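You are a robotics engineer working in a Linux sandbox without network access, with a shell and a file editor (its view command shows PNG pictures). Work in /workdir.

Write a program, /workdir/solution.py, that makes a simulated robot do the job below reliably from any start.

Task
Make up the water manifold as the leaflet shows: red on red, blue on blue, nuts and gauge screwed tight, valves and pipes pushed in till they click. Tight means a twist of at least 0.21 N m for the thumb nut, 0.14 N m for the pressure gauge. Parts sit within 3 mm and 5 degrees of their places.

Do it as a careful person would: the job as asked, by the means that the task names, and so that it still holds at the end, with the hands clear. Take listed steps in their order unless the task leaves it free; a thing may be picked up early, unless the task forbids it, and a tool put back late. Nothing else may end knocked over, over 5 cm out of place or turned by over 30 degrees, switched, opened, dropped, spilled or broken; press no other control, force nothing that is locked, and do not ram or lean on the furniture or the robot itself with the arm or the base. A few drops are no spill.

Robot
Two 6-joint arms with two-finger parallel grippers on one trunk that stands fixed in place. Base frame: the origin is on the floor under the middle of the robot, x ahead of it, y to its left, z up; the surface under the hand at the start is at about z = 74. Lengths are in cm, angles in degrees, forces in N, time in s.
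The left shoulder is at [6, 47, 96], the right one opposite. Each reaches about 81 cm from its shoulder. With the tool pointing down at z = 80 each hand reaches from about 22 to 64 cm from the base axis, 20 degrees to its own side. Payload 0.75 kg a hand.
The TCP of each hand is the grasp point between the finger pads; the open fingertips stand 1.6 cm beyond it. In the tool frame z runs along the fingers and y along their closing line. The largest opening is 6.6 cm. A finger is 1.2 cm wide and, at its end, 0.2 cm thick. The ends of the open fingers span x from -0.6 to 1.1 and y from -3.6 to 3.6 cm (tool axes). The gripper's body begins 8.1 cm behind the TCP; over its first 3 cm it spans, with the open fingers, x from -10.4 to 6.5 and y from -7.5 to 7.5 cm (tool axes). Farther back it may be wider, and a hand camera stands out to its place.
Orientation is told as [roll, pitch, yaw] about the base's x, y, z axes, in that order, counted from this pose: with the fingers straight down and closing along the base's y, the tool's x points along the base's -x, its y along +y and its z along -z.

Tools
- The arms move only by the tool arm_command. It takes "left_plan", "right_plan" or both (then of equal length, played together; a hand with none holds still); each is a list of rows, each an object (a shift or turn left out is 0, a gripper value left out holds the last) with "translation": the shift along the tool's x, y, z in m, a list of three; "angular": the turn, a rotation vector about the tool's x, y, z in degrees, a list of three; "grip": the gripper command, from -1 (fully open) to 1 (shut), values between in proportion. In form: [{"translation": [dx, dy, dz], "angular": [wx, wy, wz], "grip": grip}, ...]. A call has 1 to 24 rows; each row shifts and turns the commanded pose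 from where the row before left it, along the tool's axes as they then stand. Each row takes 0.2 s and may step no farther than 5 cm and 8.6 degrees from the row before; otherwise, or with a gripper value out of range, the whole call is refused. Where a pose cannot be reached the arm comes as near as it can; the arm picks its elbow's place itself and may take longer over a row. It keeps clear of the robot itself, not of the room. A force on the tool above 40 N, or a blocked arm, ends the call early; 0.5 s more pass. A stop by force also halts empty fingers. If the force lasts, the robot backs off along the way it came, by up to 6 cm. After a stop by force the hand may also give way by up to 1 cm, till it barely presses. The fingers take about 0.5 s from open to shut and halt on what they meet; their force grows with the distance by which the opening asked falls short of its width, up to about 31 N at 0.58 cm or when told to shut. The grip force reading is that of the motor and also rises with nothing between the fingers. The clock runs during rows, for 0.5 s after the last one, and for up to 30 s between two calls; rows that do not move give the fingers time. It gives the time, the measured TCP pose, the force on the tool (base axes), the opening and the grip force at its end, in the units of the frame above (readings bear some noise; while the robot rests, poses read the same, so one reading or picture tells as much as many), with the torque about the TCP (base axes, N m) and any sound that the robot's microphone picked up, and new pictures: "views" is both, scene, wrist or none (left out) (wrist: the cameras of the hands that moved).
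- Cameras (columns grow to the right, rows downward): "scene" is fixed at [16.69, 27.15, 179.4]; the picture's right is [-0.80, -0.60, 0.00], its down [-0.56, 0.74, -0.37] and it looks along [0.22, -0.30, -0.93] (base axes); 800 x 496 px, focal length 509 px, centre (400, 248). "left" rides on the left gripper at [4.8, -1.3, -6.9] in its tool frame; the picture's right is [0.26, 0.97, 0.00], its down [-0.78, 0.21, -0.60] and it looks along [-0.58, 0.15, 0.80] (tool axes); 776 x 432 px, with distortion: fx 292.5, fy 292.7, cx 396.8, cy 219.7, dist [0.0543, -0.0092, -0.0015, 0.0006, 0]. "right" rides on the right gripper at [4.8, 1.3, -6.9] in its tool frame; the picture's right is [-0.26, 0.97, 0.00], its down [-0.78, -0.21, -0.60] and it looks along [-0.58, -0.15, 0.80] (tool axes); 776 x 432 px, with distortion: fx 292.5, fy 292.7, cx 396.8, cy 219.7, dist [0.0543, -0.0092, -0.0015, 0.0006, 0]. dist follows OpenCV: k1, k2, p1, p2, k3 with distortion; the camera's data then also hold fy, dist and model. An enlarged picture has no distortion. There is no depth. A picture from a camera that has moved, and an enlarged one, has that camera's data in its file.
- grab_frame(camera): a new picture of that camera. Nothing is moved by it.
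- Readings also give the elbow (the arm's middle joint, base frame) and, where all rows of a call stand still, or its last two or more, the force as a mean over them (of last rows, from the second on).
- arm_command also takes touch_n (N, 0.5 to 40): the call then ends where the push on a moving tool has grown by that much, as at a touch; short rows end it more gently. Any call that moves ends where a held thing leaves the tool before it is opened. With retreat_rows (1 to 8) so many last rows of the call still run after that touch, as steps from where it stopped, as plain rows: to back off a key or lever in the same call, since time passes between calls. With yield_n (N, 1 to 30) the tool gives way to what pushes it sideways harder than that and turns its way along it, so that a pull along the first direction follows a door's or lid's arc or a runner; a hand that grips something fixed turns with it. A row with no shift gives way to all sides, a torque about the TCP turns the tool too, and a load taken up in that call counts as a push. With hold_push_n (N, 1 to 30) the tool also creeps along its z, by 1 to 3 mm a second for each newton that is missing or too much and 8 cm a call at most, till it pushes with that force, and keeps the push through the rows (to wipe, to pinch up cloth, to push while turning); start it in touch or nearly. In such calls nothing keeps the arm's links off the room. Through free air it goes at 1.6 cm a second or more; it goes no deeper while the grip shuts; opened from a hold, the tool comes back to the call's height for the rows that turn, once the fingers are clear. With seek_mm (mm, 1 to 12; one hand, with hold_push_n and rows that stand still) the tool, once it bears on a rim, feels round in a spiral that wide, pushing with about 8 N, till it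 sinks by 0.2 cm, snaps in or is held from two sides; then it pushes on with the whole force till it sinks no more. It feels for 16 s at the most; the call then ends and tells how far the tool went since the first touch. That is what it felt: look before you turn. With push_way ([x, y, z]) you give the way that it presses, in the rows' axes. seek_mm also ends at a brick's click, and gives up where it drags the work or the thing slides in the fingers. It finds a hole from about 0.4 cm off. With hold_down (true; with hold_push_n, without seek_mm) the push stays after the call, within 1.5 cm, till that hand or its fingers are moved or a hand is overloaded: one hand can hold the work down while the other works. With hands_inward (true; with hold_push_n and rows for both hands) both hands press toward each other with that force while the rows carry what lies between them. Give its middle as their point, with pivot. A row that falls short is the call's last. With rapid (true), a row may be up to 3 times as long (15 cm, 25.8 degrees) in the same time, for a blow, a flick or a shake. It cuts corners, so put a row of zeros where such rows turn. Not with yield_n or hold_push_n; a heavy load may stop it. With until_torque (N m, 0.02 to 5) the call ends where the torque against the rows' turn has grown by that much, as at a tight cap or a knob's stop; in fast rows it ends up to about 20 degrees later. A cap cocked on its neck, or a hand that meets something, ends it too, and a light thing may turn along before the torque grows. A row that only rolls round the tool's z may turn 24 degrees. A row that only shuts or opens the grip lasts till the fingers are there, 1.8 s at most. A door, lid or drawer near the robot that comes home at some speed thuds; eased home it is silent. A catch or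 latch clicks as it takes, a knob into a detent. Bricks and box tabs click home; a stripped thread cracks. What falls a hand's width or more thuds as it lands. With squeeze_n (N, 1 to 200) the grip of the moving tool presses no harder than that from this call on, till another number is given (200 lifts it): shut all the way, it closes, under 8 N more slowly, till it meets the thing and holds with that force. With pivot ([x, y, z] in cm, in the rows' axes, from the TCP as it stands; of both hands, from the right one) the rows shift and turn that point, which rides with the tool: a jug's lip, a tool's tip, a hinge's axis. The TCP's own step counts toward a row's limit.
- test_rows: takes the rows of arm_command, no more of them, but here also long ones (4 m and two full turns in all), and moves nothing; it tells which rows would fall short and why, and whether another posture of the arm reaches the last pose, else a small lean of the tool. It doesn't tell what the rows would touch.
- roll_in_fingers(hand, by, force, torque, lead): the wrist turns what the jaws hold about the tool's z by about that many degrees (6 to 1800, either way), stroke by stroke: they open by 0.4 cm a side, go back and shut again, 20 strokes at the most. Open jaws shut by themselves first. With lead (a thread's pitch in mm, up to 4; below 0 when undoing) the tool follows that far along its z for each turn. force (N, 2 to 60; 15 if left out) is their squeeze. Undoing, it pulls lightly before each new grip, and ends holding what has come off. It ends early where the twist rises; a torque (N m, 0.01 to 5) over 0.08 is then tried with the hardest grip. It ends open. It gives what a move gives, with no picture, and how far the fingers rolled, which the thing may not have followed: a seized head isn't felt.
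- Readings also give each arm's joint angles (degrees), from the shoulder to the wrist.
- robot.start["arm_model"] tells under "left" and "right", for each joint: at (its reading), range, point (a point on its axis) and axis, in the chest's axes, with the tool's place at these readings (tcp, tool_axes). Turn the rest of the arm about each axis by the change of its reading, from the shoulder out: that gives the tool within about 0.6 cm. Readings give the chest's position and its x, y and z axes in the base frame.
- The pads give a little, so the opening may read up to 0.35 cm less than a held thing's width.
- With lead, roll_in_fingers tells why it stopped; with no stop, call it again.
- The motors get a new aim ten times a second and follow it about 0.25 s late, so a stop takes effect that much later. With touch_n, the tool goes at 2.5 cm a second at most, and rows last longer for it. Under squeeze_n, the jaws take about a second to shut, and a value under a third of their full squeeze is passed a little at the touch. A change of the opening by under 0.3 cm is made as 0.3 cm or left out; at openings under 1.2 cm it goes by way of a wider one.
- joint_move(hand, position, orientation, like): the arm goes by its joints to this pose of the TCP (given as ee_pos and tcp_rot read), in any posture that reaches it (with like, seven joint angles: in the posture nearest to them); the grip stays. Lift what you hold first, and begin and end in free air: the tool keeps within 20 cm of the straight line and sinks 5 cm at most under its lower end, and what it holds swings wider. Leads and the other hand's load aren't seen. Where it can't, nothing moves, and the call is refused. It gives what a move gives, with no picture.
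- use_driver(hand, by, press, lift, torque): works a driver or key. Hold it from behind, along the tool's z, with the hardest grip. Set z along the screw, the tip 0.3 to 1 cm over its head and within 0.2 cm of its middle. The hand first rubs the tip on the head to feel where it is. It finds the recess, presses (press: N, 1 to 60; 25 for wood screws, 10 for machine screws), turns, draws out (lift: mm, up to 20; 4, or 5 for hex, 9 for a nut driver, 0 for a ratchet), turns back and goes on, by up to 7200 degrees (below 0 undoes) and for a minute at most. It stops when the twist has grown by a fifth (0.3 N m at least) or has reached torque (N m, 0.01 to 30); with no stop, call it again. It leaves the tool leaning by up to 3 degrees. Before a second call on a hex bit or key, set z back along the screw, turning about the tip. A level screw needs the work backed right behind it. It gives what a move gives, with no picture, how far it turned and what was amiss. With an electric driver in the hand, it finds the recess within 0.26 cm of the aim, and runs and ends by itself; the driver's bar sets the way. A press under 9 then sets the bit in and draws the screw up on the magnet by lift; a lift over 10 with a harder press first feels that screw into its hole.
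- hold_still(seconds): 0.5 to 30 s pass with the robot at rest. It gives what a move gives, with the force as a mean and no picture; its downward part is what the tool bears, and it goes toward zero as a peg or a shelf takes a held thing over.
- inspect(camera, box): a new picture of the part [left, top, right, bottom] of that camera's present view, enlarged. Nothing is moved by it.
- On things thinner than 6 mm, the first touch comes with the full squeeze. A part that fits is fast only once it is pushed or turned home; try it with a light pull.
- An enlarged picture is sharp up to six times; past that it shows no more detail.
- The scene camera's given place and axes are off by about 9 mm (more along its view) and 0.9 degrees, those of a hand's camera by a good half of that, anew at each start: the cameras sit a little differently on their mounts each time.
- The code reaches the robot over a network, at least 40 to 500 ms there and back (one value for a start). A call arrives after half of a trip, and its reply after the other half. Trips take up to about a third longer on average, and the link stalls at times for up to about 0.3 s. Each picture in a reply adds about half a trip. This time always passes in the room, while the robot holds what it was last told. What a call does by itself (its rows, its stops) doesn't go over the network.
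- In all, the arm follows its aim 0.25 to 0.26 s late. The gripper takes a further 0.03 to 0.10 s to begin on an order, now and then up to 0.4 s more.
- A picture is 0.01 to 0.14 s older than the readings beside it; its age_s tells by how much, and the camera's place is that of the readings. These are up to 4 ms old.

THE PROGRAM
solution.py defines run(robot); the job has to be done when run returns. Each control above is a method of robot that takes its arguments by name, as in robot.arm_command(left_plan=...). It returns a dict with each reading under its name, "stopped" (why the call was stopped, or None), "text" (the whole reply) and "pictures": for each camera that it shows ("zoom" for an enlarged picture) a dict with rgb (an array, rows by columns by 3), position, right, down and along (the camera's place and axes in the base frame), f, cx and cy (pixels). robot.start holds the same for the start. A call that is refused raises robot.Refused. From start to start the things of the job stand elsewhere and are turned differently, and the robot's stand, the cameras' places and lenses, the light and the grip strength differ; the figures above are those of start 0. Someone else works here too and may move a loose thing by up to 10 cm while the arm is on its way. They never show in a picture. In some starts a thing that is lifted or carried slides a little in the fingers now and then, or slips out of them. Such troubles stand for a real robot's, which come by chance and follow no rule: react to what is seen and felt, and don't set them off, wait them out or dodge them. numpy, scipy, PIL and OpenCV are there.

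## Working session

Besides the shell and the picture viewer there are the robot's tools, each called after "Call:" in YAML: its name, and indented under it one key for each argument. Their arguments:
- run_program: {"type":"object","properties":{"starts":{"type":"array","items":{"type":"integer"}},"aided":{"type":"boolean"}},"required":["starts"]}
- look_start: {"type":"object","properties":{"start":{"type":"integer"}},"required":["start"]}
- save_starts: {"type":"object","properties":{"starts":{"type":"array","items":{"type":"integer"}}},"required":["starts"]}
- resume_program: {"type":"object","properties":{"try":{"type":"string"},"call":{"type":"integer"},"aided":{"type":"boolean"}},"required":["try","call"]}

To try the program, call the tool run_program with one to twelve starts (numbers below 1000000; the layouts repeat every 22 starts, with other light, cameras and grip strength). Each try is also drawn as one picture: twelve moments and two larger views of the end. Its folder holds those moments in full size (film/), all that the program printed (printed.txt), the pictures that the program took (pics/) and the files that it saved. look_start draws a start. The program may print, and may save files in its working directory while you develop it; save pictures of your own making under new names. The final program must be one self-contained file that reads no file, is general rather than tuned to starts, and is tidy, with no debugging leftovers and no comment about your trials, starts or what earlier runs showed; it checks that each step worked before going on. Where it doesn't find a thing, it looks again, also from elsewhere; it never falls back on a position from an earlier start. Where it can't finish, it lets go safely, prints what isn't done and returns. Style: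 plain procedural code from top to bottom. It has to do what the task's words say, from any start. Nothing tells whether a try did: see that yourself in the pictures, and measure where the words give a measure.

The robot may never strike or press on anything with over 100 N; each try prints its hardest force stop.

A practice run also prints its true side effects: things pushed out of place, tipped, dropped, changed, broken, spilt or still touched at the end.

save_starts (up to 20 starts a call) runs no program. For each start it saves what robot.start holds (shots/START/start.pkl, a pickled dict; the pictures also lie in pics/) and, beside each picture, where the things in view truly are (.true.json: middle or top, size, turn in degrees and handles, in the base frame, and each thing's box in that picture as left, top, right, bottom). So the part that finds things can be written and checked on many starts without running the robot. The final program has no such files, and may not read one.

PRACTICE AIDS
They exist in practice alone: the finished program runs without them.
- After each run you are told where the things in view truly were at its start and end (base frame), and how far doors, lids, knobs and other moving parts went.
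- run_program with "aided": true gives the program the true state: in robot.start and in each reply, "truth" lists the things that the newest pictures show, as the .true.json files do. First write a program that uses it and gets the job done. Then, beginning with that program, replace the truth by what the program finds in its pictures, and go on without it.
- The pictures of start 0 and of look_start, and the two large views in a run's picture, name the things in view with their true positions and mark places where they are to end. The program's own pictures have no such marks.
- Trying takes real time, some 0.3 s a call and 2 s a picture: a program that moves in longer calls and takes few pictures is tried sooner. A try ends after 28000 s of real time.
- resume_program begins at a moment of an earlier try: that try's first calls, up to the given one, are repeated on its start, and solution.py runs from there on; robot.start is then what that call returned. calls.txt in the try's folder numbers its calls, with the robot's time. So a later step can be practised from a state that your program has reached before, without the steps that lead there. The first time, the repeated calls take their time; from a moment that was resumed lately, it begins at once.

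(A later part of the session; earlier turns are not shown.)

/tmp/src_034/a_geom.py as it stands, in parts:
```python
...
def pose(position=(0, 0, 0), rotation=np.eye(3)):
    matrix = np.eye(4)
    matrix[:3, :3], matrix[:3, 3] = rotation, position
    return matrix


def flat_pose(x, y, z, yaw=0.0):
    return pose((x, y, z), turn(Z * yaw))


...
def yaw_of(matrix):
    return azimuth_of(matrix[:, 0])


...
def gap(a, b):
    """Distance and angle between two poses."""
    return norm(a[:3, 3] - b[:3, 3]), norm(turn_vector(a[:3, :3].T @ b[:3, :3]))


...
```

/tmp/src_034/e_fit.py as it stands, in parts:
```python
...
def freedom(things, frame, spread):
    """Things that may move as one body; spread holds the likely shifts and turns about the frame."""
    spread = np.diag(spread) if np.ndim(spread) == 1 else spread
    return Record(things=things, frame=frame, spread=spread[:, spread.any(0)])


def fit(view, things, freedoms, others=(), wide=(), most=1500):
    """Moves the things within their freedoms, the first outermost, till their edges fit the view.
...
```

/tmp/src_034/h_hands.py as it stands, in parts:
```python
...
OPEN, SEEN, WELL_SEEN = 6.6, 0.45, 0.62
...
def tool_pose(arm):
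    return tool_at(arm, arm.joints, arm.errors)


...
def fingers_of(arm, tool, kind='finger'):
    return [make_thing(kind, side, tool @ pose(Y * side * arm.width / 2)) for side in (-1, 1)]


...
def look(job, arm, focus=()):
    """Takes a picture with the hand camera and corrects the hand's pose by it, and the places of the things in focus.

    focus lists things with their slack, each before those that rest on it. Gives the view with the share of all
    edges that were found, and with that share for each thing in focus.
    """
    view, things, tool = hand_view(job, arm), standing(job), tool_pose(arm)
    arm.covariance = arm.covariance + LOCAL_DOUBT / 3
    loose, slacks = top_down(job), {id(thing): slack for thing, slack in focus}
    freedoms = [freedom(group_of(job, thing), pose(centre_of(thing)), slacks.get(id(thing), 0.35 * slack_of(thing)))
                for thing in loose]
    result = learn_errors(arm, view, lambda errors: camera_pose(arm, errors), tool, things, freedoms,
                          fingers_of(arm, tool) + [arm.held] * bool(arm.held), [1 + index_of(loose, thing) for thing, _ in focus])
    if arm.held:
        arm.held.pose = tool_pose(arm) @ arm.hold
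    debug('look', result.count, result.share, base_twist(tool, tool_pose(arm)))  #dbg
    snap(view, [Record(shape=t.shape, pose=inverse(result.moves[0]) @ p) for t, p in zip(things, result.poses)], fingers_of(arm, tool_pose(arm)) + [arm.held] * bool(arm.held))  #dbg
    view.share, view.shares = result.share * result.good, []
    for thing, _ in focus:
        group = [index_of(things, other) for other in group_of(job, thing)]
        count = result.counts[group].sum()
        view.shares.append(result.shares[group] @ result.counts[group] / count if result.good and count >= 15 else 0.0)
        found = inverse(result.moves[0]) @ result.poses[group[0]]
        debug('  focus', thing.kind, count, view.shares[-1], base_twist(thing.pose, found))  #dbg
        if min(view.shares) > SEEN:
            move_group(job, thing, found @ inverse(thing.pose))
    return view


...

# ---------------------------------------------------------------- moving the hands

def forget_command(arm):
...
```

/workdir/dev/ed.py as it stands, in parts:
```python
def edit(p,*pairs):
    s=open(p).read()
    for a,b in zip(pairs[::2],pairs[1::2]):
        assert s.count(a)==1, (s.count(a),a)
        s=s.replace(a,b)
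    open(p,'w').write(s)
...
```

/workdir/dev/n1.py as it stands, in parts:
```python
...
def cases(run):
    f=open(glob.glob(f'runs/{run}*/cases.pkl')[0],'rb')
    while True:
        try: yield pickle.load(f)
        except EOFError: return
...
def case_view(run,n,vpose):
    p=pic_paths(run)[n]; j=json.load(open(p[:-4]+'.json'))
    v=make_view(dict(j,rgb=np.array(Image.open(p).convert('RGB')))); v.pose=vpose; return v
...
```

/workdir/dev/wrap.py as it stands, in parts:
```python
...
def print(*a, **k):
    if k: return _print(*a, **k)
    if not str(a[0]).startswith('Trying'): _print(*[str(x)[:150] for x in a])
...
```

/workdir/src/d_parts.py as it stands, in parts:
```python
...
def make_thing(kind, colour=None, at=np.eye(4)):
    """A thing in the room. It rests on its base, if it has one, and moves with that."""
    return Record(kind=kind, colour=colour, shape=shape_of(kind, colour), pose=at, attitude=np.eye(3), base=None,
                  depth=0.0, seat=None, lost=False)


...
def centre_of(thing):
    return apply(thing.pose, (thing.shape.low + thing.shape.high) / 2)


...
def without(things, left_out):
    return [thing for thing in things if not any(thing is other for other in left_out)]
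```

```bash
cd /workdir && cat src/i_plan.py src/m_main.py
```

```text
# ---------------------------------------------------------------- planning grasps and hand-overs

LEAST_REACH_LEFT, RISE, NARROWING, REGRASP_COST, MAKESHIFT_COST = 2.6, 4.0, 0.7, 14.0, 25.0
LEANS = (-90, -75, -60, -50, -40, -30, -20, -10, 0, 10, 20, 30, 40, 50, 60, 75, 90)
FULL_TURN = range(0, 360, 15)
# For each kind: its width between the fingers, how much wider they open, and the axis about which it is round or long.
GRIP = {'valve': (2.45, 1.4, Z), 'pipe': (1.5, 1.7, Z), 'nut': (3.1, 1.4, Z), 'gauge': (4.9, 1.5, Z),
        'header': (2.4, 2.6, X), 'bar': (2.4, 1.4, Y), 'board': (3.04, 1.4, Z)}
# For a round part that stands on its rim: its thickness, and the radius and height at which its faces are held.
FACES = {'nut': (1.7, 0.4, 0.85), 'gauge': (2.15, 2.0, 3.25)}


def width_for(kind, holds):
    """A part's width between the fingers, for tool poses in its frame."""
    if kind in FACES:
        return np.where(np.abs(holds[..., 2, 1]) > 0.7, FACES[kind][0], GRIP[kind][0])
    if kind != 'valve':
        return np.full(holds.shape[:-2], GRIP[kind][0])
    height = (holds @ np.r_[PAD, 1])[..., 2]
    return np.select([height < 2, (height < 6) & (np.abs(holds[..., 1, 1]) > 0.79)], [1.5, 3.62], GRIP[kind][0])


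def opening_for(kind, holds):
    return width_for(kind, holds) + GRIP[kind][1]


def pinch(point, azimuth, lean, roll=0):
    """The tool's pose, in a part's frame, in which the pads meet at this point."""
    return pose(point, turn(Z * azimuth) @ turn(X * roll) @ tool_rotation(0, lean)) @ pose(-PAD)


def closes_freely(shape, tool, width):
    """Whether nothing that sticks out of the part gets between the fingers."""
    x, y, z = apply(inverse(tool), shape.edges[:, :3]).T
    x0, x1, inner, _ = finger_section(z)
    between = (z < 1.85) & (x > x0 - 0.25) & (x < x1 + 0.25) & (np.abs(y) < OPEN / 2)
    return not (between & (np.abs(y) > width / 2 + inner + 0.15)).any()


def makeshift_ways(heights, azimuths):
    """Holds with the very tips, from the side or from the foot, for a part that lies far off or near to something."""
    return [((0, 0, z) - short * pinch((0, 0, z), azimuth, lean)[:3, 2], azimuth, lean, 0, MAKESHIFT_COST + 20 * short)
            for z in heights for azimuth in azimuths for short in (0.25, 0.55)
            for lean in (*range(-150, -60, 20), *range(70, 160, 20), 180)]


def valve_ways():
    """A valve is held beside its handle or across it, and best by the flats of its socket."""
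    beside = [((0, 0, z), azimuth, lean, 0, (lean / 25) ** 2 + (z < 6) / 2 + (azimuth % 45 == 0))
              for z in (5.9, 6.8) for azimuth in np.arange(0, 360, 22.5) for lean in LEANS[1:-1] if abs(wrap(azimuth, 180)) > 40]
    beside = [way for way in beside if closes_freely(shape_of('valve', RED), pinch(*way[:4]), GRIP['valve'][0] + 0.1)]
    across = [(turn(Z * (side + off)) @ (-0.25 * np.sign(lean), (-0.6, 0.6)[side > 0], 4.7), side + off, lean, 0,
               (lean / 35) ** 2 + (off / 15) ** 2 + 1 if abs(lean) <= 90 else MAKESHIFT_COST)
              for side in (0, 180) for off in range(-30, 31, 10) for lean in (-135, -110, *LEANS, 110, 135)]
    return beside + across + makeshift_ways((0.9, 7.1), FULL_TURN)


def end_on_cost(kind, colour, tool):
    """The hand camera can't tell the tilt of a long part that it sees end-on."""
    aside = angle_between(apply(tool, CAMERA) - Z * shape_of(kind, colour).high[2], Z)
    return (max(34 - aside, 0) / {'pipe': 9, 'valve': 13}.get(kind, np.inf)) ** 2


@cache
def grasps_of(kind, colour):
    """The ways to hold a part: tool poses in its frame with their costs, and the turns that leave the part the same."""
    spins = [np.eye(4)]
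    if kind == 'header':
        ways = [((0.3, 0, 2.5), azimuth, lean, roll, (lean / 30) ** 2 + (roll / 25) ** 2)
                for azimuth in (0, 180) for lean in LEANS[3:-3] for roll in range(-30, 31, 10)]
        ways += [((PORT_X[1], 0, 5.0), azimuth, lean, 0, 50) for azimuth in (90, 270) for lean in LEANS[2:-2]]
    elif kind == 'bar':
        spins.append(flat_pose(0, 0, 0, 180))
        ways = [((0, y, 1.15 + abs(roll) / 40), 90, lean, roll, (lean / 30) ** 2 + abs(y) / 2 + (roll / 4) ** 2)
                for y in (-3, 0, 3) for lean in LEANS[3:-3] for roll in (-14, -7, 0, 7, 14)]
    elif kind == 'board':
        ways = [((x, y, BOARD_HEIGHT + 1.2), azimuth, lean, 0, (lean / 15) ** 2) for x in (-STUD_X, STUD_X)
                for y in (-ROW_Y, ROW_Y) for azimuth in (90, 270) for lean in LEANS[4:-4]]
    elif kind == 'valve':
        ways = valve_ways()
    else:
        spins = [flat_pose(0, 0, 0, azimuth) for azimuth in FULL_TURN]
        heights = {'pipe': (6.0, 7.4), 'nut': (1.35,), 'gauge': (3.2,)}[kind]
        ways = [((0, 0, z), 0, lean, 0, (lean / 25) ** 2 + (z > 7)) for z in heights for lean in LEANS]
        ways += [((0, 0, heights[0]), 0, lean, 0, 15) for lean in (-3, 3)] * (kind in TIGHT) + makeshift_ways((heights[0] - 0.3,), (0,))
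        ways = [way for way in ways if closes_freely(shape_of(kind, colour), pinch(*way[:4]), GRIP[kind][0] + 0.1)]
        ways += [((0, -side * FACES[kind][1], FACES[kind][2]), 0, 0, side * 90, 2 * MAKESHIFT_COST) for side in (-1, 1) if kind in FACES]
    tools = np.array([pinch(*way[:4]) for way in ways])
    costs = [way[4] + end_on_cost(kind, colour, tool) for way, tool in zip(ways, tools)]
    return Record(tools=tools, costs=np.array(costs), spins=np.array(spins))


def posture_costs(arm, tools):
    """How awkward each of these tool poses is for the arm; infinite where it can't get there."""
    joints, left = true_joints(arm, tools)
    joints = joints - arm.errors[OFFSETS]
    inside = np.minimum(joints - JOINT_LOW, JOINT_HIGH - joints).min(-1)
    cost = (np.maximum(6.5 - left, 0) / 1.6) ** 2 + (np.maximum(28 - joints[..., 4], 0) / 7) ** 2
    cost += (np.maximum(25 - inside, 0) / 15) ** 2 + (np.maximum(left - 25, 0) / 6) ** 2
    beside = stand_clearance(arm, tools)
    cost += np.maximum(4.5 - beside, 0) ** 2 + (np.maximum(LEAST_REACH_LEFT + 0.8 - left, 0) / 0.25) ** 2
    cost += np.maximum(7 - inside, 0) ** 2
    return np.where((inside > 2.5) & (joints[..., 4] > 10) & (left > LEAST_REACH_LEFT) & (beside > 1.5), cost, np.inf), joints


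def can_reach(arm, tool):
    return np.isfinite(posture_costs(arm, tool[None])[0][0])


def reach_costs(arm, tools):
    """The cost of coming down to each of these tool poses from above; it is higher where something went wrong before."""
    (low, low_joints), (high, high_joints) = posture_costs(arm, tools), posture_costs(arm, pose(Z * RISE) @ tools)
    camera_rise = tools[..., 2, :3] @ arm.mount[:3, 2]
    cost = (low + high) / 2 + (np.maximum(camera_rise + 0.6, 0) / 0.3) ** 2
    for failed in arm.failures:
        cost += 8 * ((norm((tools - failed)[..., :3, 3], axis=-1) < 2.5) & (norm((tools - failed)[..., :3, :3], axis=(-2, -1)) < 0.45))
    return np.where(np.abs(high_joints - low_joints).max(-1) < 45, cost, np.inf)


@cache
def room_of_part(kind, colour, up):
    """A room with nothing but the part, afloat, with this direction of its own upward; and the part's pose in it."""
    at = pose(Z * (TABLE + 16), Rotation.align_vectors([Z], [up])[0].as_matrix())
    return make_room([make_thing(kind, colour, at)]), at


def own_clearance(part, at, holds):
    """The gap between a part at this pose and the open hand, at each of these tool poses in its frame."""
    room, afloat = room_of_part(part.kind, part.colour, tuple(at[2, :3].round(1)))
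    return hand_clearance(room, afloat @ holds, opening_for(part.kind, holds))


def grasp_costs(room, arm, part, at, tools):
    """The cost of taking or leaving the part, at this pose, with each of the tool poses given in its frame.

    A grasp that is only clear with the fingers less open and a little higher costs much more.
    """
    costs = reach_costs(arm, at @ tools)
    reached = np.isfinite(costs)
    if room is not None and reached.any():
        holds = tools[reached]
        openings, own_gaps = opening_for(part.kind, holds), 3 * own_clearance(part, at, holds)
        gaps = np.minimum(arm_clearance(room, arm, at @ holds, openings), own_gaps)
        extra, tight = np.where(gaps > 0.1, 1 / np.maximum(gaps, 0.2) ** 2, np.inf), (gaps <= 0.1) & (own_gaps > 0.1)
        if tight.any():
            extra[tight] = np.where(arm_clearance(room, arm, shifted(at, Z * 0.3) @ holds[tight], openings[tight] - NARROWING) > 0.1, 45, np.inf)
        costs[reached] += extra
    return costs


def make_place(base, at, depth=0.0, cost=0.0, seat=None):
    """A place for a part: on what, where on that, and how deep it has to be lowered into it."""
    return Record(base=base, at=at, depth=depth, cost=cost, seat=seat)


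def pose_of(place):
    return place.base.pose @ place.at


def can_screw(holds):
    return holds[..., 2, 2] < -0.99


def hides_handle(holds):
    """Whether a valve's body hides its handle from the hand camera, for tool poses in the valve's frame."""
    x, y, _ = np.moveaxis(holds[..., :3, :] @ np.r_[CAMERA, 1], -1, 0)
    return y > 1.3 * np.abs(x) + 1


def place_costs(room, arm, part, place, holds):
    """The costs of the holds (tool poses in the part's frame) at a place, for each spin of the part."""
    costs = grasp_costs(room, arm, part, pose_of(place), grasps_of(part.kind, part.colour).spins[:, None] @ holds)
    if place.seat and part.kind in TIGHT:
        costs[:, ~can_screw(holds)] += np.inf if place.seat.part else REGRASP_COST
    if place.seat and part.kind == 'valve':
        costs[:, hides_handle(holds)] += REGRASP_COST * (4 if place.seat.part else 1)
    return costs


def free_holes(job, part):
    """The empty holes in the trays that can keep this part upright."""
    taken, places = np.array([thing.pose[:3, 3] for thing in without(standing(job), [part])]), []
    for tray in of_kind(job, 'tray') * (part.kind in SUNK):
        for kind, slot, hole in tray_slots(tray.colour):
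            fits = hole and (kind != 'gauge' or part.kind == 'gauge')
            if fits and norm(taken - apply(tray.pose, slot[:3, 3]), axis=1).min() > 1.5:
                depth = SUNK[part.kind] + 1.2 * (part.kind == 'gauge' != kind)
                places += [make_place(tray, flat_pose(*slot[:2, 3], TRAY_HEIGHT - depth, yaw), depth, (kind != part.kind) / 2)
                           for yaw in range(0, 360, 45 if part.kind == 'valve' else 360)]
    return places


def flat_rests(job, room, part):
    """Clear flat spots on the trays and on the table between them where the part can lie as it lay.

    A header is set upright, another part that stands on its head is mostly laid on its side, and a lying part that
    has to be stood up mostly gets its top turned toward a shoulder.
    """
    (left, right), places, random = of_kind(job, 'tray'), [], np.random.default_rng(job.doubt)
    most = 100 + 50 * job.doubt
    skin, stands_up = skin_of(part.kind, part.colour), part.kind in (*SUNK, *TIGHT) and is_lying(part)
    on_head = stands_up and is_on_head(part)
    attitude = np.eye(3) if part.kind == 'header' else turn(Y * 90) if on_head else part.attitude
    if part.kind == 'valve' and stands_up:
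        attitude = rolled_down(pose(rotation=turn(Y * np.copysign(90, -attitude[2, 0]))))[:3, :3]
    for attempt in range(40 * most):
        ends = [apply(tray.pose, (random.uniform(-14, 14), 0, 0)) for tray in (left, right)]
        spot = ends[0] + random.beta(0.45, 0.45) * (ends[1] - ends[0])
        toward = azimuth_of(job.arms[attempt % 2].shoulder - spot) - azimuth_of(attitude[:, 2])
        yaw = random.normal(toward, 30) if stands_up and attempt % 6 > 1 + 2 * on_head else random.uniform(0, 360)
        stays = on_head and attempt % 7 == 0
        at = pose(spot, turn(Z * yaw) @ (part.attitude if stays else attitude)) @ pose(-skin.mean(0))
        points = apply(at, skin)
        tops = top_at(room, points)
        lift = Z * (tops.max() - points[:, 2].min())
        if np.ptp(tops) < 0.1 and clearance(room, points + lift + Z * 0.3) > 1.2:
            base = base_under(job, spot)
            places.append(make_place(base, inverse(base.pose) @ shifted(at, lift), cost=1 + 20 * (part.kind in SUNK and (stays or not stands_up))))
            if len(places) == most:
                break
    return places


def covers(thing, point):
    local = apply(inverse(thing.pose), point)[:2]
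    return bool((local > thing.shape.low[:2]).all() and (local < thing.shape.high[:2]).all())


def base_under(job, point):
    return next((thing for thing in standing(job) if thing.kind in ('tray', 'board') and covers(thing, point)), job.things[0])


def is_lying(part):
    return part.attitude[2, 2] < 0.7


def is_on_head(part):
    return part.attitude[2, 2] < -0.7


def plan_route(job, part, goals, with_rests):
    """The cheapest way to bring a part to one of the goals, by way of rests where one grasp won't do.

    Gives the first arm and grasp, and all places with the cost that is left once the part is there.
    """
    room, grasps = room_without(job, part), grasps_of(part.kind, part.colour)
    picks = np.array([grasp_costs(room, arm, part, part.pose, grasps.spins[:, None] @ grasps.tools) for arm in job.arms])
    useful = (grasps.costs < MAKESHIFT_COST) | np.isfinite(picks).any((0, 1)) | is_on_head(part)
    holds, hold_costs = grasps.tools[useful], grasps.costs[useful] + job.doubt * job.random.random((2, useful.sum()))
    places = goals + (free_holes(job, part) + flat_rests(job, room, part) if with_rests else [])
    costs = np.array([[place_costs(room, arm, part, place, holds).min(0) for place in places] for arm in job.arms])
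    fees = np.array([place.cost + REGRASP_COST * (index >= len(goals)) for index, place in enumerate(places)])
    left = np.where(np.arange(len(places)) < len(goals), fees, np.inf)
    for _ in range(4):
        onward = (costs + left[:, None]).min(1) + hold_costs
        left[len(goals):] = ((costs + onward[:, None]).min((0, 2)) + fees)[len(goals):]
    totals = picks[..., useful] + onward[:, None]
    arm, spin, grasp = np.unravel_index(totals.argmin(), totals.shape)
    return Record(part=part, cost=totals.min(), arm=job.arms[arm], spin=grasps.spins[spin], hold=holds[grasp],
                  places=places, left=left, room=room)


def best_route(job, parts, goals):
    """The cheapest route of any of these parts."""
    routes = [plan_route(job, part, goals, False) for part in parts]
    if min(route.cost for route in routes) > 1.3 * REGRASP_COST and not parts[0].seat:
        routes = [plan_route(job, part, goals, True) for part in parts]
    route = min(routes, key=lambda route: route.cost)
    if not np.isfinite(route.cost):
        raise Setback(f'no way to carry the {name_of(route.part)} was found')
    return route


def best_place(arm, route):
    """Where to bring the part as it truly sits in the hand, or nearly so, and with which spin; None if nowhere."""
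    holds = np.array([inverse(arm.hold), route.hold])
    doubts = [0, 8 if max(np.divide(gap(*holds), (0.8, 20))) < 1 else np.inf]
    totals = np.array([(place_costs(route.room, arm, arm.held, place, holds) + doubts).min(1) + left
                       for place, left in zip(route.places, route.left)])
    if not np.isfinite(totals).any():
        return None
    place, spin = np.unravel_index(totals.argmin(), totals.shape)
    return route.places[place], grasps_of(arm.held.kind, arm.held.colour).spins[spin]


def make_seats():
    """The parts' places on the board in the leaflet's order, each with the seat under it and how deep it goes in."""
    def seat(kind, colour, x, y, z, depth, under=None):
        return Record(kind=kind, colour=colour, at=flat_pose(x, y, BOARD_HEIGHT + z), depth=depth, under=under,
                      part=None, fast=False, done=False)

    headers = {colour: seat('header', colour, 0, side * ROW_Y, 0, 0.94) for colour, side in SIDE.items()}
    clamped = STUD_TOP - BOARD_HEIGHT - BLOCK_HEIGHT
    bars = [seat('bar', None, x, 0, BLOCK_HEIGHT, clamped) for x in (-STUD_X, STUD_X)]
    nuts = [seat('nut', None, x, 0, BLOCK_HEIGHT + 1.2, clamped - 1.2) for x in (-STUD_X, STUD_X)]
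    gauge = seat('gauge', None, GAUGE_X, ROW_Y, GAUGE_PORT_TOP - 0.95, 0.95, headers[BLUE])
    valves = [seat('valve', colour, x, side * ROW_Y, PORT_TOP - SUNK['valve'], SUNK['valve'], headers[colour])
              for colour, side in SIDE.items() for x in PORT_X]
    pipes = [seat('pipe', valve.colour, *valve.at[:2, 3], PORT_TOP + VALVE_TOP - SUNK['valve'] - 2.3, 2.3, valve) for valve in valves]
    return [*headers.values(), *bars, *nuts, gauge, *valves, *pipes]


def place_of(job, seat):
    """A seat as a place on the part under it, or on the board."""
    if seat.under:
        return make_place(seat.under.part, inverse(seat.under.at) @ seat.at, seat.depth, seat=seat)
    return make_place(of_kind(job, 'board')[0], seat.at, seat.depth, seat=seat)


def open_seats(job):
    """The unfinished seats of the leaflet's current step."""
    unfinished = [seat for seat in job.seats if not seat.done]
    return [seat for seat in unfinished if seat.kind == unfinished[0].kind]


def parts_for(job, seat):
    """The parts that could go in a seat."""
    return [part for part in standing(job) if (part.kind, part.colour) == (seat.kind, seat.colour) and part.seat is None]


def part_for(job, seat):
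    """The part that suits a seat best when the like seats get theirs too."""
    seats, parts = [other for other in open_seats(job) if other.colour == seat.colour and not other.part], parts_for(job, seat)
    costs = [[min(plan_route(job, part, [place_of(job, other)], False).cost, 2 * REGRASP_COST)
              + (norm((part.pose - pose_of(place_of(job, other)))[:3, 3]) / 20) ** 2 for part in parts] for other in seats]
    return [parts[column] for row, column in zip(*linear_sum_assignment(costs)) if seats[row] is seat]


# ---------------------------------------------------------------- the job

MOST_SETBACKS_IN_A_ROW, MOST_SETBACKS = 9, 40


def open_and_rise(job, arm):
    """Takes the load off the hand, opens it a little and lifts it clear."""
    follow(job, arm, [arm.joints], free=False)
    set_opening(job, arm, min(arm.width + 1.4, OPEN) if arm.width > 1 else 0)
    glide(job, arm, raised(arm, tool_pose(arm), 4), step=0.8)


def put_aside(job, arm):
    """Puts the held part in a free hole, down on clear ground, or else back where it was taken."""
    part = arm.held
    glide(job, arm, raised(arm, tool_pose(arm), 3), step=0.8)
    set_opening(job, arm, 0, squeeze_n=200)
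    still_held(arm)
    room = make_room(standing(job))
    places = free_holes(job, part) * (job.doubt < 4) + flat_rests(job, room, part)
    choice = best_place(arm, Record(room=room, hold=inverse(arm.hold), places=places, left=[place.cost for place in places]))
    place, spin = choice or (arm.origin, np.eye(4))
    if place.depth and job.doubt < 6:
        put(job, arm, place, spin)
        return
    travel(job, arm, raised(arm, tool_over(arm, place, spin, place.depth), 1 + SAG_MARGIN))
    settle(job, arm, tool_over(arm, place, spin, place.depth + 0.8), 0.15)
    lower(job, arm, place, spin, -0.5)
    let_go(job, arm, place)


def clear_hands(job):
    """Empties both hands safely and parks them out of the scene camera's way."""
    for arm in job.arms:
        if arm.held and arm.held.base is None and job.doubt < 10:
            put_aside(job, arm)
        if not is_parked(arm):
            if arm.held and arm.held.base is None:
                lose(arm.held)
            arm.held = None
            open_and_rise(job, arm)
            park(job, arm)


def start_job(robot):
    job = Record(robot=robot, arms=[make_arm(robot.start, name) for name in ('left', 'right')], things=make_things(),
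                 seats=make_seats(), random=np.random.default_rng(0), doubt=0, camera=None, heard='', board_placed=False)
    for arm in job.arms:
        arm.command = arm.parking
        angles = Rotation.from_matrix(arm.command[:3, :3] @ TOOL_DOWN).as_euler('xyz', True)
        take_readings(job, robot.joint_move(hand=arm.name, position=arm.command[:3, 3].tolist(), orientation=angles.tolist()))
    return job


def next_seat(job):
    """The seat to work on: one that is begun, else the one farthest from the arms, or another if that goes badly."""
    def nearness(seat):
        return not seat.part, -min(norm(pose_of(place_of(job, seat))[:3, 3] - arm.shoulder) for arm in job.arms)

    seats = sorted(open_seats(job), key=nearness)
    return seats[job.doubt // 6 % len(seats)]


def work(job):
    """Looks at the whole table, then goes on with the leaflet's steps till all are done or one goes wrong."""
    clear_hands(job)
    survey(job)
    say('survey; lost', [name_of(thing) for thing in job.things if thing.lost])  #dbg
    if of_kind(job, 'board')[0].lost:
        raise Setback('the board is not seen')
    for arm in job.arms:
        if not arm.has_bearings:
            get_bearings(job, arm)
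    for kind in {seat.kind for seat in open_seats(job)} if job.board_placed else RESTS:
        if any(thing.lost for thing in of_kind(job, kind)):
            search_with_hands(job, kind)
    if not job.board_placed:
        save_state(job)  #dbg
        place_board(job)
        return
    while open_seats(job):
        save_state(job)  #dbg
        seat = next_seat(job)
        fill(job, seat)
        job.doubt *= not seat.done


def run(robot):
    job = start_job(robot)
    for _ in range(MOST_SETBACKS):
        try:
            finished = not open_seats(job)
            work(job)
            if finished and not open_seats(job):
                break
        except Exception as setback:
            say('SETBACK', setback if isinstance(setback, Setback) else 'CRASH ' + repr(setback) + __import__('traceback').format_exc())  #dbg
            print(f'Trying again: {setback}')
            for arm in job.arms:
                arm.failures, arm.target = arm.failures[-12:] + [arm.target] * (arm.target is not None), None
            job.doubt += 2
            if job.doubt >= 2 * MOST_SETBACKS_IN_A_ROW:
                break
    try:
        job.doubt = 6
        clear_hands(job)
    except Exception as setback:
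        print(f'The hands could not be cleared: {setback}')
    missing = [name_of(seat) for seat in job.seats if not seat.done]
    print('Not done: ' + ', '.join(missing) if missing else 'The manifold is made up.')
```

```bash
cd /workdir && cat src/k_find.py
```

```text
# ---------------------------------------------------------------- finding things

ZOOM = 3
TELLING = np.where(np.isin(sorted(LOOKS), (RED, BLUE)), 2.0, 1.0)
IN_GLARE = ((RED, (225, 135, 133), (0.25, 0.11, 0.05)), (RED, (250, 198, 193), (0.25, 0.05, 0.04)),
            (BLUE, (120, 150, 210), (0.25, 0.07, 0.08)), (BLUE, (180, 198, 236), (0.25, 0.04, 0.05)))
# The ways in which each kind can rest: how far it is tipped over, and how far it is rolled about its own z.
RESTS = {'valve': [(0, 0), (180, 0), *[(90, roll) for roll in (25, 74, 135, 225, 286, 335)]],
         'pipe': [(0, 0), (180, 0), (90, 0)], 'nut': [(0, 0), (180, 0), (90, 0)],
         'gauge': [(0, 0), (180, 0), (50, 0), (90, 0)], 'bar': [(0, 0)], 'header': [(0, 0), (90, 0), (-90, 0)]}


def balanced(view, hiding):
    """The view with its colours corrected so that the near wood, which has least glare, has its usual colour.

    hiding lists the robot's own parts in the view.
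    """
    points = grid_over(np.arange(32, 68), np.arange(-55, 60), TABLE)
    points = points[in_view(view, project(view, points))]
    nearest = points[np.argsort(norm(points - view.pose[:3, 3], axis=1))[:1800]]
    wood = np.median(look_up(view.rgb, project(view, nearest)[None])[0], 0)
    view.features, view.hiding = colour_features(view.rgb * (LOOKS[WOOD][0] / wood).astype(np.float32)), hiding
    return view


def scene_view(robot):
    """A sharp view from the scene camera, put together from enlarged pictures with their exposures matched."""
    plain = robot.grab_frame(camera='scene')['pictures']['scene']
    size = np.array(plain['rgb'].shape[1::-1])
    whole = dict(plain, dist=None, rgb=cv2.resize(plain['rgb'], size * ZOOM), **{key: ZOOM * plain[key] for key in ('f', 'cx', 'cy')})
    for tile in product(range(ZOOM), repeat=2):
        (left, top), (right, bottom) = (np.multiply(tile, size // ZOOM - 1) + [(0, 0), size // ZOOM + 3]).tolist()
        part = robot.inspect(camera='scene', box=[left, top, right, bottom])['pictures']['zoom']
        gain = np.median(plain['rgb'][top:bottom, left:right] / (cv2.resize(part['rgb'], (right - left, bottom - top)) + 0.5), (0, 1))
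        scale = whole['f'] / part['f']
        shift = [whole[key] - 0.5 - scale * (part[key] - 0.5) for key in ('cx', 'cy')]
        cv2.warpAffine(np.clip(part['rgb'] * gain, 0, 255).astype(np.uint8), np.c_[scale * np.eye(2), shift], size * ZOOM,
                       whole['rgb'], borderMode=cv2.BORDER_TRANSPARENT)
    return make_view(whole)


def likeness_of(features):
    """How well each material explains each of these colours, from 0 to 1."""
    def density_of(colours, spreads):
        return np.exp(-0.5 * (((features - colours) / spreads) ** 2).sum(-1)) / spreads.prod(-1)

    density = density_of(COLOUR, SPREAD)
    for material, rgb, spread in IN_GLARE:
        density[:, material] += 0.3 * density_of(colour_features(rgb), np.array(spread))[:, 0]
    return density / (density + 0.08 * density.max(1, keepdims=True) + 0.3)


def patch_of(view, others, middle, half, cell):
    """A level square of the view, cell by cell: how much better each material fits there than the things known."""
    offsets = np.arange(-round(half / cell), round(half / cell) + 1) * cell
    points, eye = middle + grid_over(offsets, offsets, 0), view.pose[:3, 3]
    pixels, rays = project(view, points), unit(points - eye)
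    distance, expected, _ = cast(others, eye, rays)
    likeness = likeness_of(look_up(view.features, pixels.reshape(len(offsets), -1, 2)).reshape(-1, 1, 3))
    explained = likeness[np.arange(len(rays)), expected]
    shown = in_view(view, pixels) & (expected != PAPER) & (expected != HAND)
    gains = (likeness - np.maximum(explained, 0.4)[:, None]) / 0.6 * shown[:, None] * TELLING
    return Record(eye=eye, rays=rays, side=len(offsets), gains=gains.astype(np.float32), distance=distance,
                  expected=expected, shown=shown)


def extent_of(view, group):
    """The middle of some things, half the side of the level square that they cover in the view, and a fitting cell size."""
    corners, eye = np.concatenate([box_corners(thing) for thing in group]), view.pose[:3, 3]
    middle = corners.mean(0)
    cast_down = eye + (corners - eye) * (middle - eye)[2] / np.minimum((corners - eye)[:, 2:], -1)
    half = norm(cast_down - middle, axis=1).max()
    return middle, half, np.clip(half / 24, 0.2, 1.2)


def evidence(view, group, others):
    """How much of the view is better explained with these things than without, and how much of it they cover (cm2)."""
    middle, half, cell = extent_of(view, group)
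    patch = patch_of(view, others, middle, half, cell)
    distance, material, _ = cast(group, patch.eye, patch.rays)
    seen = np.flatnonzero((distance < patch.distance + 0.05) & (material != patch.expected) & patch.shown)
    return patch.gains[seen, material[seen]].sum() * cell ** 2, len(seen) * cell ** 2


def moved_copies(group, at):
    """Copies of things, moved together so that the first has this pose."""
    return [make_thing(thing.kind, thing.colour, at @ inverse(group[0].pose) @ thing.pose) for thing in group]


def rest_poses(thing, spot):
    """The poses in which a thing can lie or stand at a spot, in all directions."""
    skin, poses = skin_of(thing.kind, thing.colour), []
    for tip, roll in RESTS.get(thing.kind, [(0, 0)]):
        same_all_round = tip % 180 == 0 and thing.kind in ('pipe', 'nut', 'gauge')
        yaws = range(0, 360, 360 if same_all_round else 15 if thing.kind in TIGHT or thing.kind in SUNK else 6)
        for yaw in range(-30, 31, 5) if thing.kind == 'leaflet' else yaws:
            rotation = turn(Z * yaw) @ turn(X * tip) @ turn(Z * roll)
            points = skin @ rotation.T
            poses.append(pose(spot - np.r_[points.mean(0)[:2], points[:, 2].min()], rotation))
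    return poses


def sweep(view, group, others, spot, reach):
    """Tries a group of things in every rest pose at every place near a spot; gives the best scores with their poses."""
    rests = [moved_copies(group, at) for at in rest_poses(group[0], spot)]
    middle = extent_of(view, rests[0])[0]
    half = max(extent[1] + norm(extent[0] - middle) for extent in (extent_of(view, rest) for rest in rests))
    cell = np.clip(half / 24, 0.25, 1.2)
    margin = round(reach / cell)
    patch = patch_of(view, others, middle, half + (margin + 2) * cell, cell)
    side, found = patch.side - 2 * margin, []
    floor = np.where(patch.expected == WOOD, -0.5, -0.1)[:, None]
    gains = np.ascontiguousarray(np.maximum(patch.gains, floor).T.reshape(-1, patch.side, patch.side), np.float32)
    rays = patch.rays.reshape(patch.side, -1, 3)[margin:-margin, margin:-margin].reshape(-1, 3)
    for rest in rests:
        distance, material, _ = (values.reshape(side, side) for values in cast(rest, patch.eye, rays))
        inside = np.isfinite(distance).astype(np.float32)
        masks = {index: (material == index).astype(np.float32) for index in set(material.flat) - {WOOD, ANY}}
        ring = cv2.dilate(inside, np.ones((7, 7))) - cv2.dilate(inside, np.ones((3, 3)))
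        alike = sum(np.maximum(gains[index], 0) * mask.sum() for index, mask in masks.items())
        scores = sum(cv2.matchTemplate(gains[index], mask, cv2.TM_CCORR) for index, mask in masks.items())
        scores -= cv2.matchTemplate(alike, ring / ring.sum(), cv2.TM_CCORR)
        for _ in range(2):
            x, y = np.unravel_index(scores.argmax(), scores.shape)
            found.append((scores[x, y] * cell ** 2, shifted(rest[0].pose, np.array([x - margin, y - margin, 0]) * cell)))
            scores[max(x - 10, 0):x + 11, max(y - 10, 0):y + 11] = -np.inf
    return found


def best_apart(found, most):
    """The best scored poses, no two of them alike."""
    chosen = []
    for score, at in sorted(found, key=lambda pair: -pair[0]):
        if score > 0.5 and len(chosen) < most and all(max(np.divide(gap(at, other), (2.5, 40))) > 1 for other in chosen):
            chosen.append(at)
    return chosen


def rest_on(room, thing, eye, tilts=(0,)):
    """Slides a thing along the line of sight till it lies on what is under it, at the tilt that brings it lowest."""
    skin, options = skin_of(thing.kind, thing.colour), []
    middle, rises = apply(thing.pose, skin.mean(0)), np.arange(-14, 14, 0.05)
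    sight, across = (eye - middle) / (eye - middle)[2], np.cross(Z, thing.pose[:3, :3] @ GRIP.get(thing.kind, [Z])[-1])
    for tilt in tilts:
        at = about(pose(middle), np.r_[0, 0, 0, across * tilt]) @ thing.pose
        points = apply(at, skin[::len(skin) // 150 + 1]) + rises[:, None, None] * sight
        rise = rises[(points[..., 2] >= top_at(room, points)).all(1).argmax()]
        options.append((rise + 0.02 * abs(tilt), shifted(at, rise * sight)))
    return min(options, key=lambda option: option[0])[1]


def try_pose(view, room, group, others, at, hole=None):
    """Fits a group of things to the view, starting from a pose in a hole or on the open ground, and scores the result."""
    copies, eye, kind = moved_copies(group, at), view.pose[:3, 3], group[0].kind
    tilt = 8 * (abs(at[2, 2]) < 0.95 and kind != 'nut')
    for scale in (1, 0.4):
        rolls_down = kind == 'valve' and abs(copies[0].pose[2, 2]) < 0.15 and -0.65 < copies[0].pose[2, 1] < 0.65
        if rolls_down:
            copies = moved_copies(group, rolled_down(copies[0].pose))
        if not hole and kind not in BASES:
            copies = moved_copies(group, rest_on(room, copies[0], eye, range(-36, 37, 4) if tilt and scale == 1 else (0,)))
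        spread = np.diag([0.15 if hole else 0.6] * 2 + [0.3 * bool(hole and hole.seat), tilt, tilt, 15 if kind in (*SUNK, *TIGHT) else 2.5])
        if tilt and not rolls_down:
            spread[3:, 2] = 2 * tilt * copies[0].pose[:3, :3] @ GRIP[kind][2]
        result = fit(view, copies, [freedom(copies, pose(centre_of(copies[0])), scale * spread)], others, [0])
        copies = moved_copies(group, result.poses[0])
    return Record(thing=group[0], copies=copies, hole=hole, share=result.share, upright=copies[0].pose[2, 2] > 0.95)


def holes_for(job, part):
    """The tray holes and the seats into which a lost part may have slid."""
    seats = [seat for seat in open_seats(job) if (seat.kind, seat.colour, seat.part) == (part.kind, part.colour, None)]
    return [place for place in [place_of(job, seat) for seat in seats] + free_holes(job, part) if not is_lost(place.base)]


def place_under(job, part):
    """The hole or seat in which a part stands, or else the open ground."""
    for place in holes_for(job, part):
        offset = (part.pose - pose_of(place))[:3, 3]
        if part.pose[2, 2] > 0.95 and norm(offset[:2]) < 0.7 and offset[2] < place.depth + 0.3:
            return place
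    return make_place(base_under(job, centre_of(part)), None)


def trials_for(job, view, room, thing, spots, reach):
    """The likeliest poses of a lost thing in a view. A tray is known by its parts, but for those that often lie beside it."""
    group = [member for member in group_of(job, thing) if thing.kind != 'tray' or member.kind not in ('valve', 'gauge')]
    known, holes = standing(job) + view.hiding, holes_for(job, thing)
    scores = [evidence(view, moved_copies(group, pose_of(hole)), known)[0] for hole in holes]
    trials = [try_pose(view, room, group, known, pose_of(hole), hole) for hole, score in zip(holes, scores)
              if score > max(0.5, 0.8 * max(scores))]
    lost = [other for other in job.things if other.lost and other.shape is thing.shape]
    trials += [try_pose(view, room, group, known, other.pose) for other in lost
               if thing.kind not in BASES and evidence(view, [other], known)[0] > 0.5]
    for coarse in best_apart([pair for spot in spots for pair in sweep(view, group, known, spot, reach)], 2 * len(lost) + 1):
        middle = centre_of(moved_copies(group, coarse)[0])
        for at in best_apart(sweep(view, group, known, np.r_[middle[:2], TABLE], 0.25 * reach), 2):
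            trials.append(try_pose(view, room, group, known, at))
    return trials


def convincing(job, view, trial):
    """Whether a trial explains enough of the view, better than the same part in the other colour, and lies on the table."""
    found = trial.copies[0]
    if centre_of(found)[0] < table_edge(job) - 3:
        return False
    if found.kind in BASES:
        return trial.gain > 5 and (trial.share > 0.5 or found.kind != 'leaflet')
    twins = [make_thing(found.kind, colour, found.pose) for colour in SIDE if found.colour not in (None, colour)]
    rivals = [evidence(view, [twin], standing(job) + view.hiding)[0] for twin in twins]
    return trial.share > 0.57 and trial.gain > max([0.1 * trial.area, 1.5] + rivals) and trial.area > 25 * (found.kind == 'bar')


def find(job, view, spots, reach, kinds=RESTS):
    """Looks for the lost things of these kinds within reach of the spots, and keeps the best matches first."""
    room = make_room(standing(job))
    room.tops = cv2.erode(room.tops, np.ones((5, 5)))
    lost = {name_of(thing): thing for thing in job.things if thing.lost and thing.kind in kinds}
    trials = [trial for thing in lost.values() for trial in trials_for(job, view, room, thing, spots, reach)]
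    while trials:
        for trial in trials:
            trial.gain, trial.area = evidence(view, trial.copies, standing(job) + view.hiding)
        best = max(trials, key=lambda trial: trial.gain * (trial.share + 0.3 + 0.1 * bool(trial.hole) + 0.25 * trial.upright))
        thing = next(thing for thing in job.things if thing.lost and thing.shape is best.thing.shape)
        debug('trial', name_of(thing), convincing(job, view, best), best.hole and best.hole.base.kind, best.gain, best.area, best.share, best.copies[0].pose[:3, 3], best.copies[0].pose[2, :3])  #dbg
        if convincing(job, view, best):
            move_group(job, thing, best.copies[0].pose @ inverse(thing.pose))
            thing.lost = False
            if thing.kind not in BASES:
                come_to_rest(thing, place_under(job, thing))
        trials = [trial for trial in without(trials, [best]) if trial.gain > 1.5
                  and any(thing.lost and thing.shape is trial.thing.shape for thing in job.things)]


def between_trays(job):
    return np.mean([centre_of(tray) for tray in of_kind(job, 'tray') if not tray.lost] or [np.zeros(3)], 0)


def table_edge(job):
    """The x of the table's front edge, judged from the trays."""
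    return between_trays(job)[0] - 20


def fit_scene(job, view):
    """Fits the scene camera and all things to the view together; gives the share of each thing's edges that was found."""
    things = standing(job)
    loose = [thing for thing in top_down(job) if not thing.seat]
    freedoms = [freedom(group_of(job, thing), pose(centre_of(thing)), slack_of(thing) * (1, 1, 0, 1, 1, 1) * (6 if thing.kind in BASES else 0.5))
                for thing in loose]
    wide = [1 + index for index, thing in enumerate(loose) if thing.kind in ('board', 'tray') and job.camera is not None]
    result = fit(view, things, [freedom(things, view.pose, (0.5, 0.5, 0.9, 0.6, 0.6, 0.6))] + freedoms, view.hiding, wide, 4000)
    job.camera = view.pose = inverse(result.moves[0]) @ view.pose
    poses = inverse(result.moves[0]) @ result.poses
    for thing in loose:
        if result.shares[index_of(things, thing)] > SEEN or thing.kind in BASES:
            move_group(job, thing, poses[index_of(things, thing)] @ inverse(thing.pose))
    debug('scene fit', result.share)  #dbg
    return {id(thing): share for thing, share in zip(things, result.shares)}


def check_places(job, view):
    """Notes as lost the things that the scene camera does not show in their places."""
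    for _ in range(2 if job.camera is None else 1):
        shares = fit_scene(job, view)
    for thing in top_down(job):
        clamped = thing.seat and (thing.seat.fast or (thing.seat.done and any(seat.fast for seat in job.seats)))
        if thing.kind != 'tray' and not is_lost(thing) and not clamped:
            group = group_of(job, thing)
            gain, area = evidence(view, group, without(standing(job), group) + view.hiding)
            debug('check', name_of(thing), gain, area, shares[id(thing)])  #dbg
            if area > 2 and gain < (-0.75 if shares[id(thing)] > 0.3 else 0.3) * area:
                lose(thing)


def survey(job):
    """Finds everything with the scene camera, while the arms are parked. Now and then lost parts are left to the hand cameras."""
    view = balanced(scene_view(job.robot), [link for arm in job.arms for link in links_of(arm.shoulder, arm.read)])
    view.pose = view.pose if job.camera is None else job.camera
    find(job, view, grid_over(48, (-36, 0, 36), TABLE), 20, ('board', 'tray'))
    if any(tray.lost for tray in of_kind(job, 'tray')):
        raise Setback('the trays are not seen')
    check_places(job, view)
    find(job, view, grid_over(48, (-36, 0, 36), TABLE), 20, ('board',))
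    find(job, view, grid_over(*between_trays(job)[:2] + (33, 0), TABLE), 12, ('leaflet',))
    for _ in range(2 * (job.doubt % 6 != 4)):
        find(job, view, grid_over((36, 66), np.arange(-60, 61, 30), TABLE), 16)


def search_with_hands(job, kind):
    """Looks for lost parts of a kind with the hand cameras till one is found: where one was last, then farther and farther off."""
    lost = [thing for thing in of_kind(job, kind) if thing.lost]
    last, middle = np.r_[centre_of(lost[0])[:2], TABLE], between_trays(job)
    sights = [(min(job.arms, key=lambda arm: norm(arm.shoulder - last)), last)]
    sights += [(arm, spot + job.random.uniform(-3, 3, 3) * (1, 1, 0)) for arm in job.arms
               for spot in grid_over(middle[0] + np.array([-11, 12]), middle[1] + arm.side * np.array([2, 24, 46]), TABLE)]
    for arm, spot in sorted(sights, key=lambda sight: norm(sight[1] - last)):
        if all(thing.lost for thing in lost):
            park_other(job, arm)
            travel(job, arm, viewing_pose(arm, spot))
            view = balanced(look(job, arm), fingers_of(arm, tool_pose(arm)))
            find(job, view, spot + grid_over((-9, 0, 9), (-9, 0, 9), 0), 5.5, (kind,))


def make_things():
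    """The things of the job, all still to be found. The parts are looked for in their trays first."""
    table, board, leaflet = (make_thing(kind, None, pose(Z * TABLE)) for kind in ('table', 'board', 'leaflet'))
    things = [table, board, leaflet]
    for colour in SIDE:
        tray = make_thing('tray', colour, table.pose)
        things.append(tray)
        for kind, slot, hole in tray_slots(colour):
            things.append(make_thing(kind, colour if kind in ('header', 'valve', 'pipe') else None, tray.pose @ slot))
            come_to_rest(things[-1], make_place(tray, slot, SUNK[kind] if hole else 0.0))
    for thing in things:
        thing.lost = thing.kind in BASES
    return things
```

```bash
cd /workdir && cat dev/n1.py dev/ed.py && grep -n "focus valve" runs/034_start321/debug.txt | head -20
```

```text
exec(open('/workdir/dev/lib2.py').read())
def cases(run):
    f=open(glob.glob(f'runs/{run}*/cases.pkl')[0],'rb')
    while True:
        try: yield pickle.load(f)
        except EOFError: return
@cache
def pic_paths(run):
    log=pickle.load(open(glob.glob(f'runs/{run}*/log.pkl')[0],'rb'))
    ps=sorted([p for p in glob.glob(f'runs/{run}*/pics/*.png') if ('left' in p or 'right' in p) and '/000_' not in p],key=lambda p:int(os.path.basename(p).split('_')[0]))
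    ns=[n for n,(a,k,r) in enumerate(log,1) if k.get('views')=='wrist']
    assert len(ps)==len(ns),(len(ps),len(ns))
    return dict(zip(ns,ps))
def case_view(run,n,vpose):
    p=pic_paths(run)[n]; j=json.load(open(p[:-4]+'.json'))
    v=make_view(dict(j,rgb=np.array(Image.open(p).convert('RGB')))); v.pose=vpose; return v
def case(run,n,more=None):
    for c in cases(run):
        if c[0]==n and c[1]==more: return case_view(run,n,c[2]),[make_thing(*t) for t in c[3]],[make_thing(*t) for t in c[4]],c[5]
def edit(p,*pairs):
    s=open(p).read()
    for a,b in zip(pairs[::2],pairs[1::2]):
        assert s.count(a)==1, (s.count(a),a)
        s=s.replace(a,b)
    open(p,'w').write(s)
def redo(p,start,end,new):
    s=open(p).read(); i=s.index(start); j=s.index(end,i+1) if end else len(s)
    open(p,'w').write(s[:i]+new+s[j:])
42:#36 121s   focus valve 195 0.71 [-0.07  0.33 -0.    1.35 -0.4   0.16]
51:#41 126s   focus valve 276 0.75 [-0.14 -0.01  0.   -0.12  0.34  0.04]
91:#61 158s   focus valve 244 0.86 [ 0.06  0.01  0.07 -0.42 -0.57 -0.52]
97:#65 170s   focus valve 349 0.81 [-0.07 -0.04 -0.1  -0.07 -1.4   1.45]
104:#69 175s   focus valve 391 0.74 [ 0.04  0.   -0.02 -0.42 -0.25  0.05]
144:#87 203s   focus valve 252 0.85 [ 0.11 -0.06  0.04  0.28 -0.11 -1.66]
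1085:#678 1316s   focus valve 12 0.00 [ 0.07 -0.04  0.   -0.15 -0.1   0.86]
1088:#679 1318s   focus valve 17 0.29 [-0.49 -0.46 -0.   -0.46 -0.15  4.77]
1110:#698 1352s   focus valve 88 0.77 [-0.01  0.01  0.02 -0.26  0.11 -0.02]
1121:#703 1358s   focus valve 128 0.60 [-0.02  0.02  0.03 -0.06  0.04  0.03]
1124:#704 1359s   focus valve 128 0.57 [-0.    0.14  0.07  1.04 -0.04 -1.36]
1132:#708 1364s   focus valve 164 0.58 [-0.    0.01  0.02  0.05  0.19 -0.53]
1135:#709 1366s   focus valve 159 0.58 [ 0.04 -0.08  0.04 -0.64 -0.2  -0.05]
1207:#740 1412s   focus valve 55 0.64 [ 0.05  0.07  0.05 -0.15  0.23  1.2 ]
1213:#744 1422s   focus valve 251 0.84 [-0.16 -0.13  0.06 -0.6   0.84 -0.01]
1221:#748 1427s   focus valve 297 0.90 [-0.01 -0.02 -0.03  0.32 -0.31  0.28]
1286:#777 1465s   focus valve 165 0.87 [-0.18 -0.07  0.08 -0.17  0.84 -1.15]
1293:#783 1485s   focus valve 154 0.87 [-0.07 -0.07  0.03 -0.5   0.23 -1.05]
1304:#788 1491s   focus valve 170 0.88 [-0.05  0.02  0.   -0.02  0.34 -1.07]
1312:#792 1496s   focus valve 164 0.91 [-0.03 -0.03 -0.01 -0.17  0.17 -0.4 ]
```

```bash
cd /workdir && cat > /tmp/e1.py <<'EOF'
exec(open('dev/ed.py').read())
edit('src/h_hands.py',
"""    edges that were found, and with that share for each thing in focus.
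""","""    edges that were found, and with that share and the number of edge points for each thing in focus.
""",
"view.share, view.shares = result.share * result.good, []","view.share, view.shares, view.counts = result.share * result.good, [], []",
"""        count = result.counts[group].sum()
""","""        count = result.counts[group].sum()
        view.counts.append(count)
""",
"""# ---------------------------------------------------------------- moving the hands
""",'''def see_handle(job, arm, view, valve):
    """Tells whether the view shows a valve's handle where it should be. If not, the valve gets the turn that fits best."""
    def fit_at(yaw):
        at = valve.pose @ flat_pose(0, 0, 0, yaw)
        handle, body = ([make_thing(kind, valve.colour, at)] for kind in ('handle', 'valve body'))
        result = fit(view, handle, [freedom(handle, at, (0.05, 0.05, 0.1, 0, 0, 7))], others + body, [0])
        behind = norm(centre_of(handle[0]) - view.pose[:3, 3]) / 4
        result.score = result.count * (result.share - 0.6) + behind + (0.3 * result.count + 2.5) * (yaw == 0)
        return result

    others = without(standing(job), [valve]) + fingers_of(arm, tool_pose(arm))
    expected = fit_at(0)
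    debug('handle', expected.count, expected.share)  #dbg
    if expected.share > SEEN:
        return True
    best = max([expected] + [fit_at(yaw) for yaw in range(20, 360, 20)], key=lambda result: result.score)
    debug('handle turned', best.count, best.share, yaw_of(inverse(valve.pose) @ best.poses[0]))  #dbg
    if best is not expected:
        valve.pose = valve.pose @ flat_pose(0, 0, 0, yaw_of(inverse(valve.pose) @ best.poses[0]))
        valve.attitude = valve.pose[:3, :3]
    return False


# ---------------------------------------------------------------- moving the hands
''')
EOF
python3 /tmp/e1.py && cat > dev/hs2.py <<'EOF'
exec(open('/workdir/dev/n1.py').read())
import re
LAST=[]
def debug(*a): LAST.append(' '.join(map(fmt,a)))
for run in sys.argv[1:]:
    run=os.path.basename(run)
    ns=[int(m[1]) for m in re.finditer(r'#(\d+) \S+   focus valve',open(f'runs/{run}/debug.txt').read())]
    n=0; out=[]
    for c in cases(run):
        if c[0] in ns and c[1] is None and len(c[4])==2:
            view=case_view(run,c[0],c[2]); g=[make_thing(*t) for t in c[3]]; o=[make_thing(*t) for t in c[4]]
            tip=(o[0].pose[:3,3]+o[1].pose[:3,3])/2
            v=min([t for t in g if t.kind=='valve'],key=lambda t:norm((centre_of(t)-tip)[:2]))
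            standing=lambda job:g; fingers_of=lambda *a:o; tool_pose=lambda a:None
            before=v.pose; LAST.clear(); n+=1
            if not see_handle(None,None,view,v): out.append('  #%d up%.1f %s -> %.0f'%(c[0],v.pose[2,2],'; '.join(LAST),gap(before,v.pose)[1]))
    print(run,n); print('\n'.join(out),flush=True)
EOF
time python3 dev/hs2.py runs/034_start321 runs/034_start310 runs/034_start314 runs/034_start315 runs/034_start319 runs/034_start323 runs/034_start327 runs/034_start308 runs/034_start313 runs/034_start316 runs/034_start320
```

```text
034_start321 32
  #678 up1.0 handle 0.00 0.00; handle turned 0.00 0.00 -0.00 -> 0
  #679 up1.0 handle 0.00 0.00; handle turned 0.00 0.00 12.21 -> 0
  #698 up1.0 handle 17 0.00; handle turned 23 0.83 -93.43 -> 93
  #703 up1.0 handle 29 0.00; handle turned 18 1.00 -92.30 -> 92
  #704 up1.0 handle 28 0.00; handle turned 22 1.00 -90.91 -> 91
  #708 up1.0 handle 30 0.00; handle turned 0.00 0.00 -60.00 -> 60
  #709 up1.0 handle 30 0.00; handle turned 0.00 0.00 -60.00 -> 60
  #740 up1.0 handle 28 0.00; handle turned 24 0.75 -93.13 -> 93
034_start310 26

034_start314 30
  #850 up1.0 handle 35 0.40; handle turned 35 0.40 0.67 -> 0
  #960 up1.0 handle 0.00 0.00; handle turned 0.00 0.00 0.00 -> 0
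034_start315 32

034_start319 24

034_start323 32
  #751 up1.0 handle 47 0.45; handle turned 47 0.45 -2.21 -> 0
  #786 up1.0 handle 0.00 0.00; handle turned 0.00 0.00 0.00 -> 0
034_start327 36

034_start308 27
  #585 up1.0 handle 48 0.15; handle turned 0.00 0.00 -160.00 -> 160
034_start313 33
  #68 up-0.0 handle 0.00 0.00; handle turned 0.00 0.00 -0.00 -> 0
  #69 up-0.0 handle 0.00 0.00; handle turned 0.00 0.00 -0.00 -> 0
  #107 up-0.0 handle 0.00 0.00; handle turned 0.00 0.00 -0.00 -> 0
  #111 up-0.0 handle 23 0.30; handle turned 23 0.30 2.73 -> 0
  #112 up-0.0 handle 20 0.40; handle turned 20 0.40 4.09 -> 0
034_start316 22
  #564 up1.0 handle 0.00 0.00; handle turned 0.00 0.00 0.00 -> 0
034_start320 30

real	0m18.591s
user	0m29.828s
sys	0m0.354s
```

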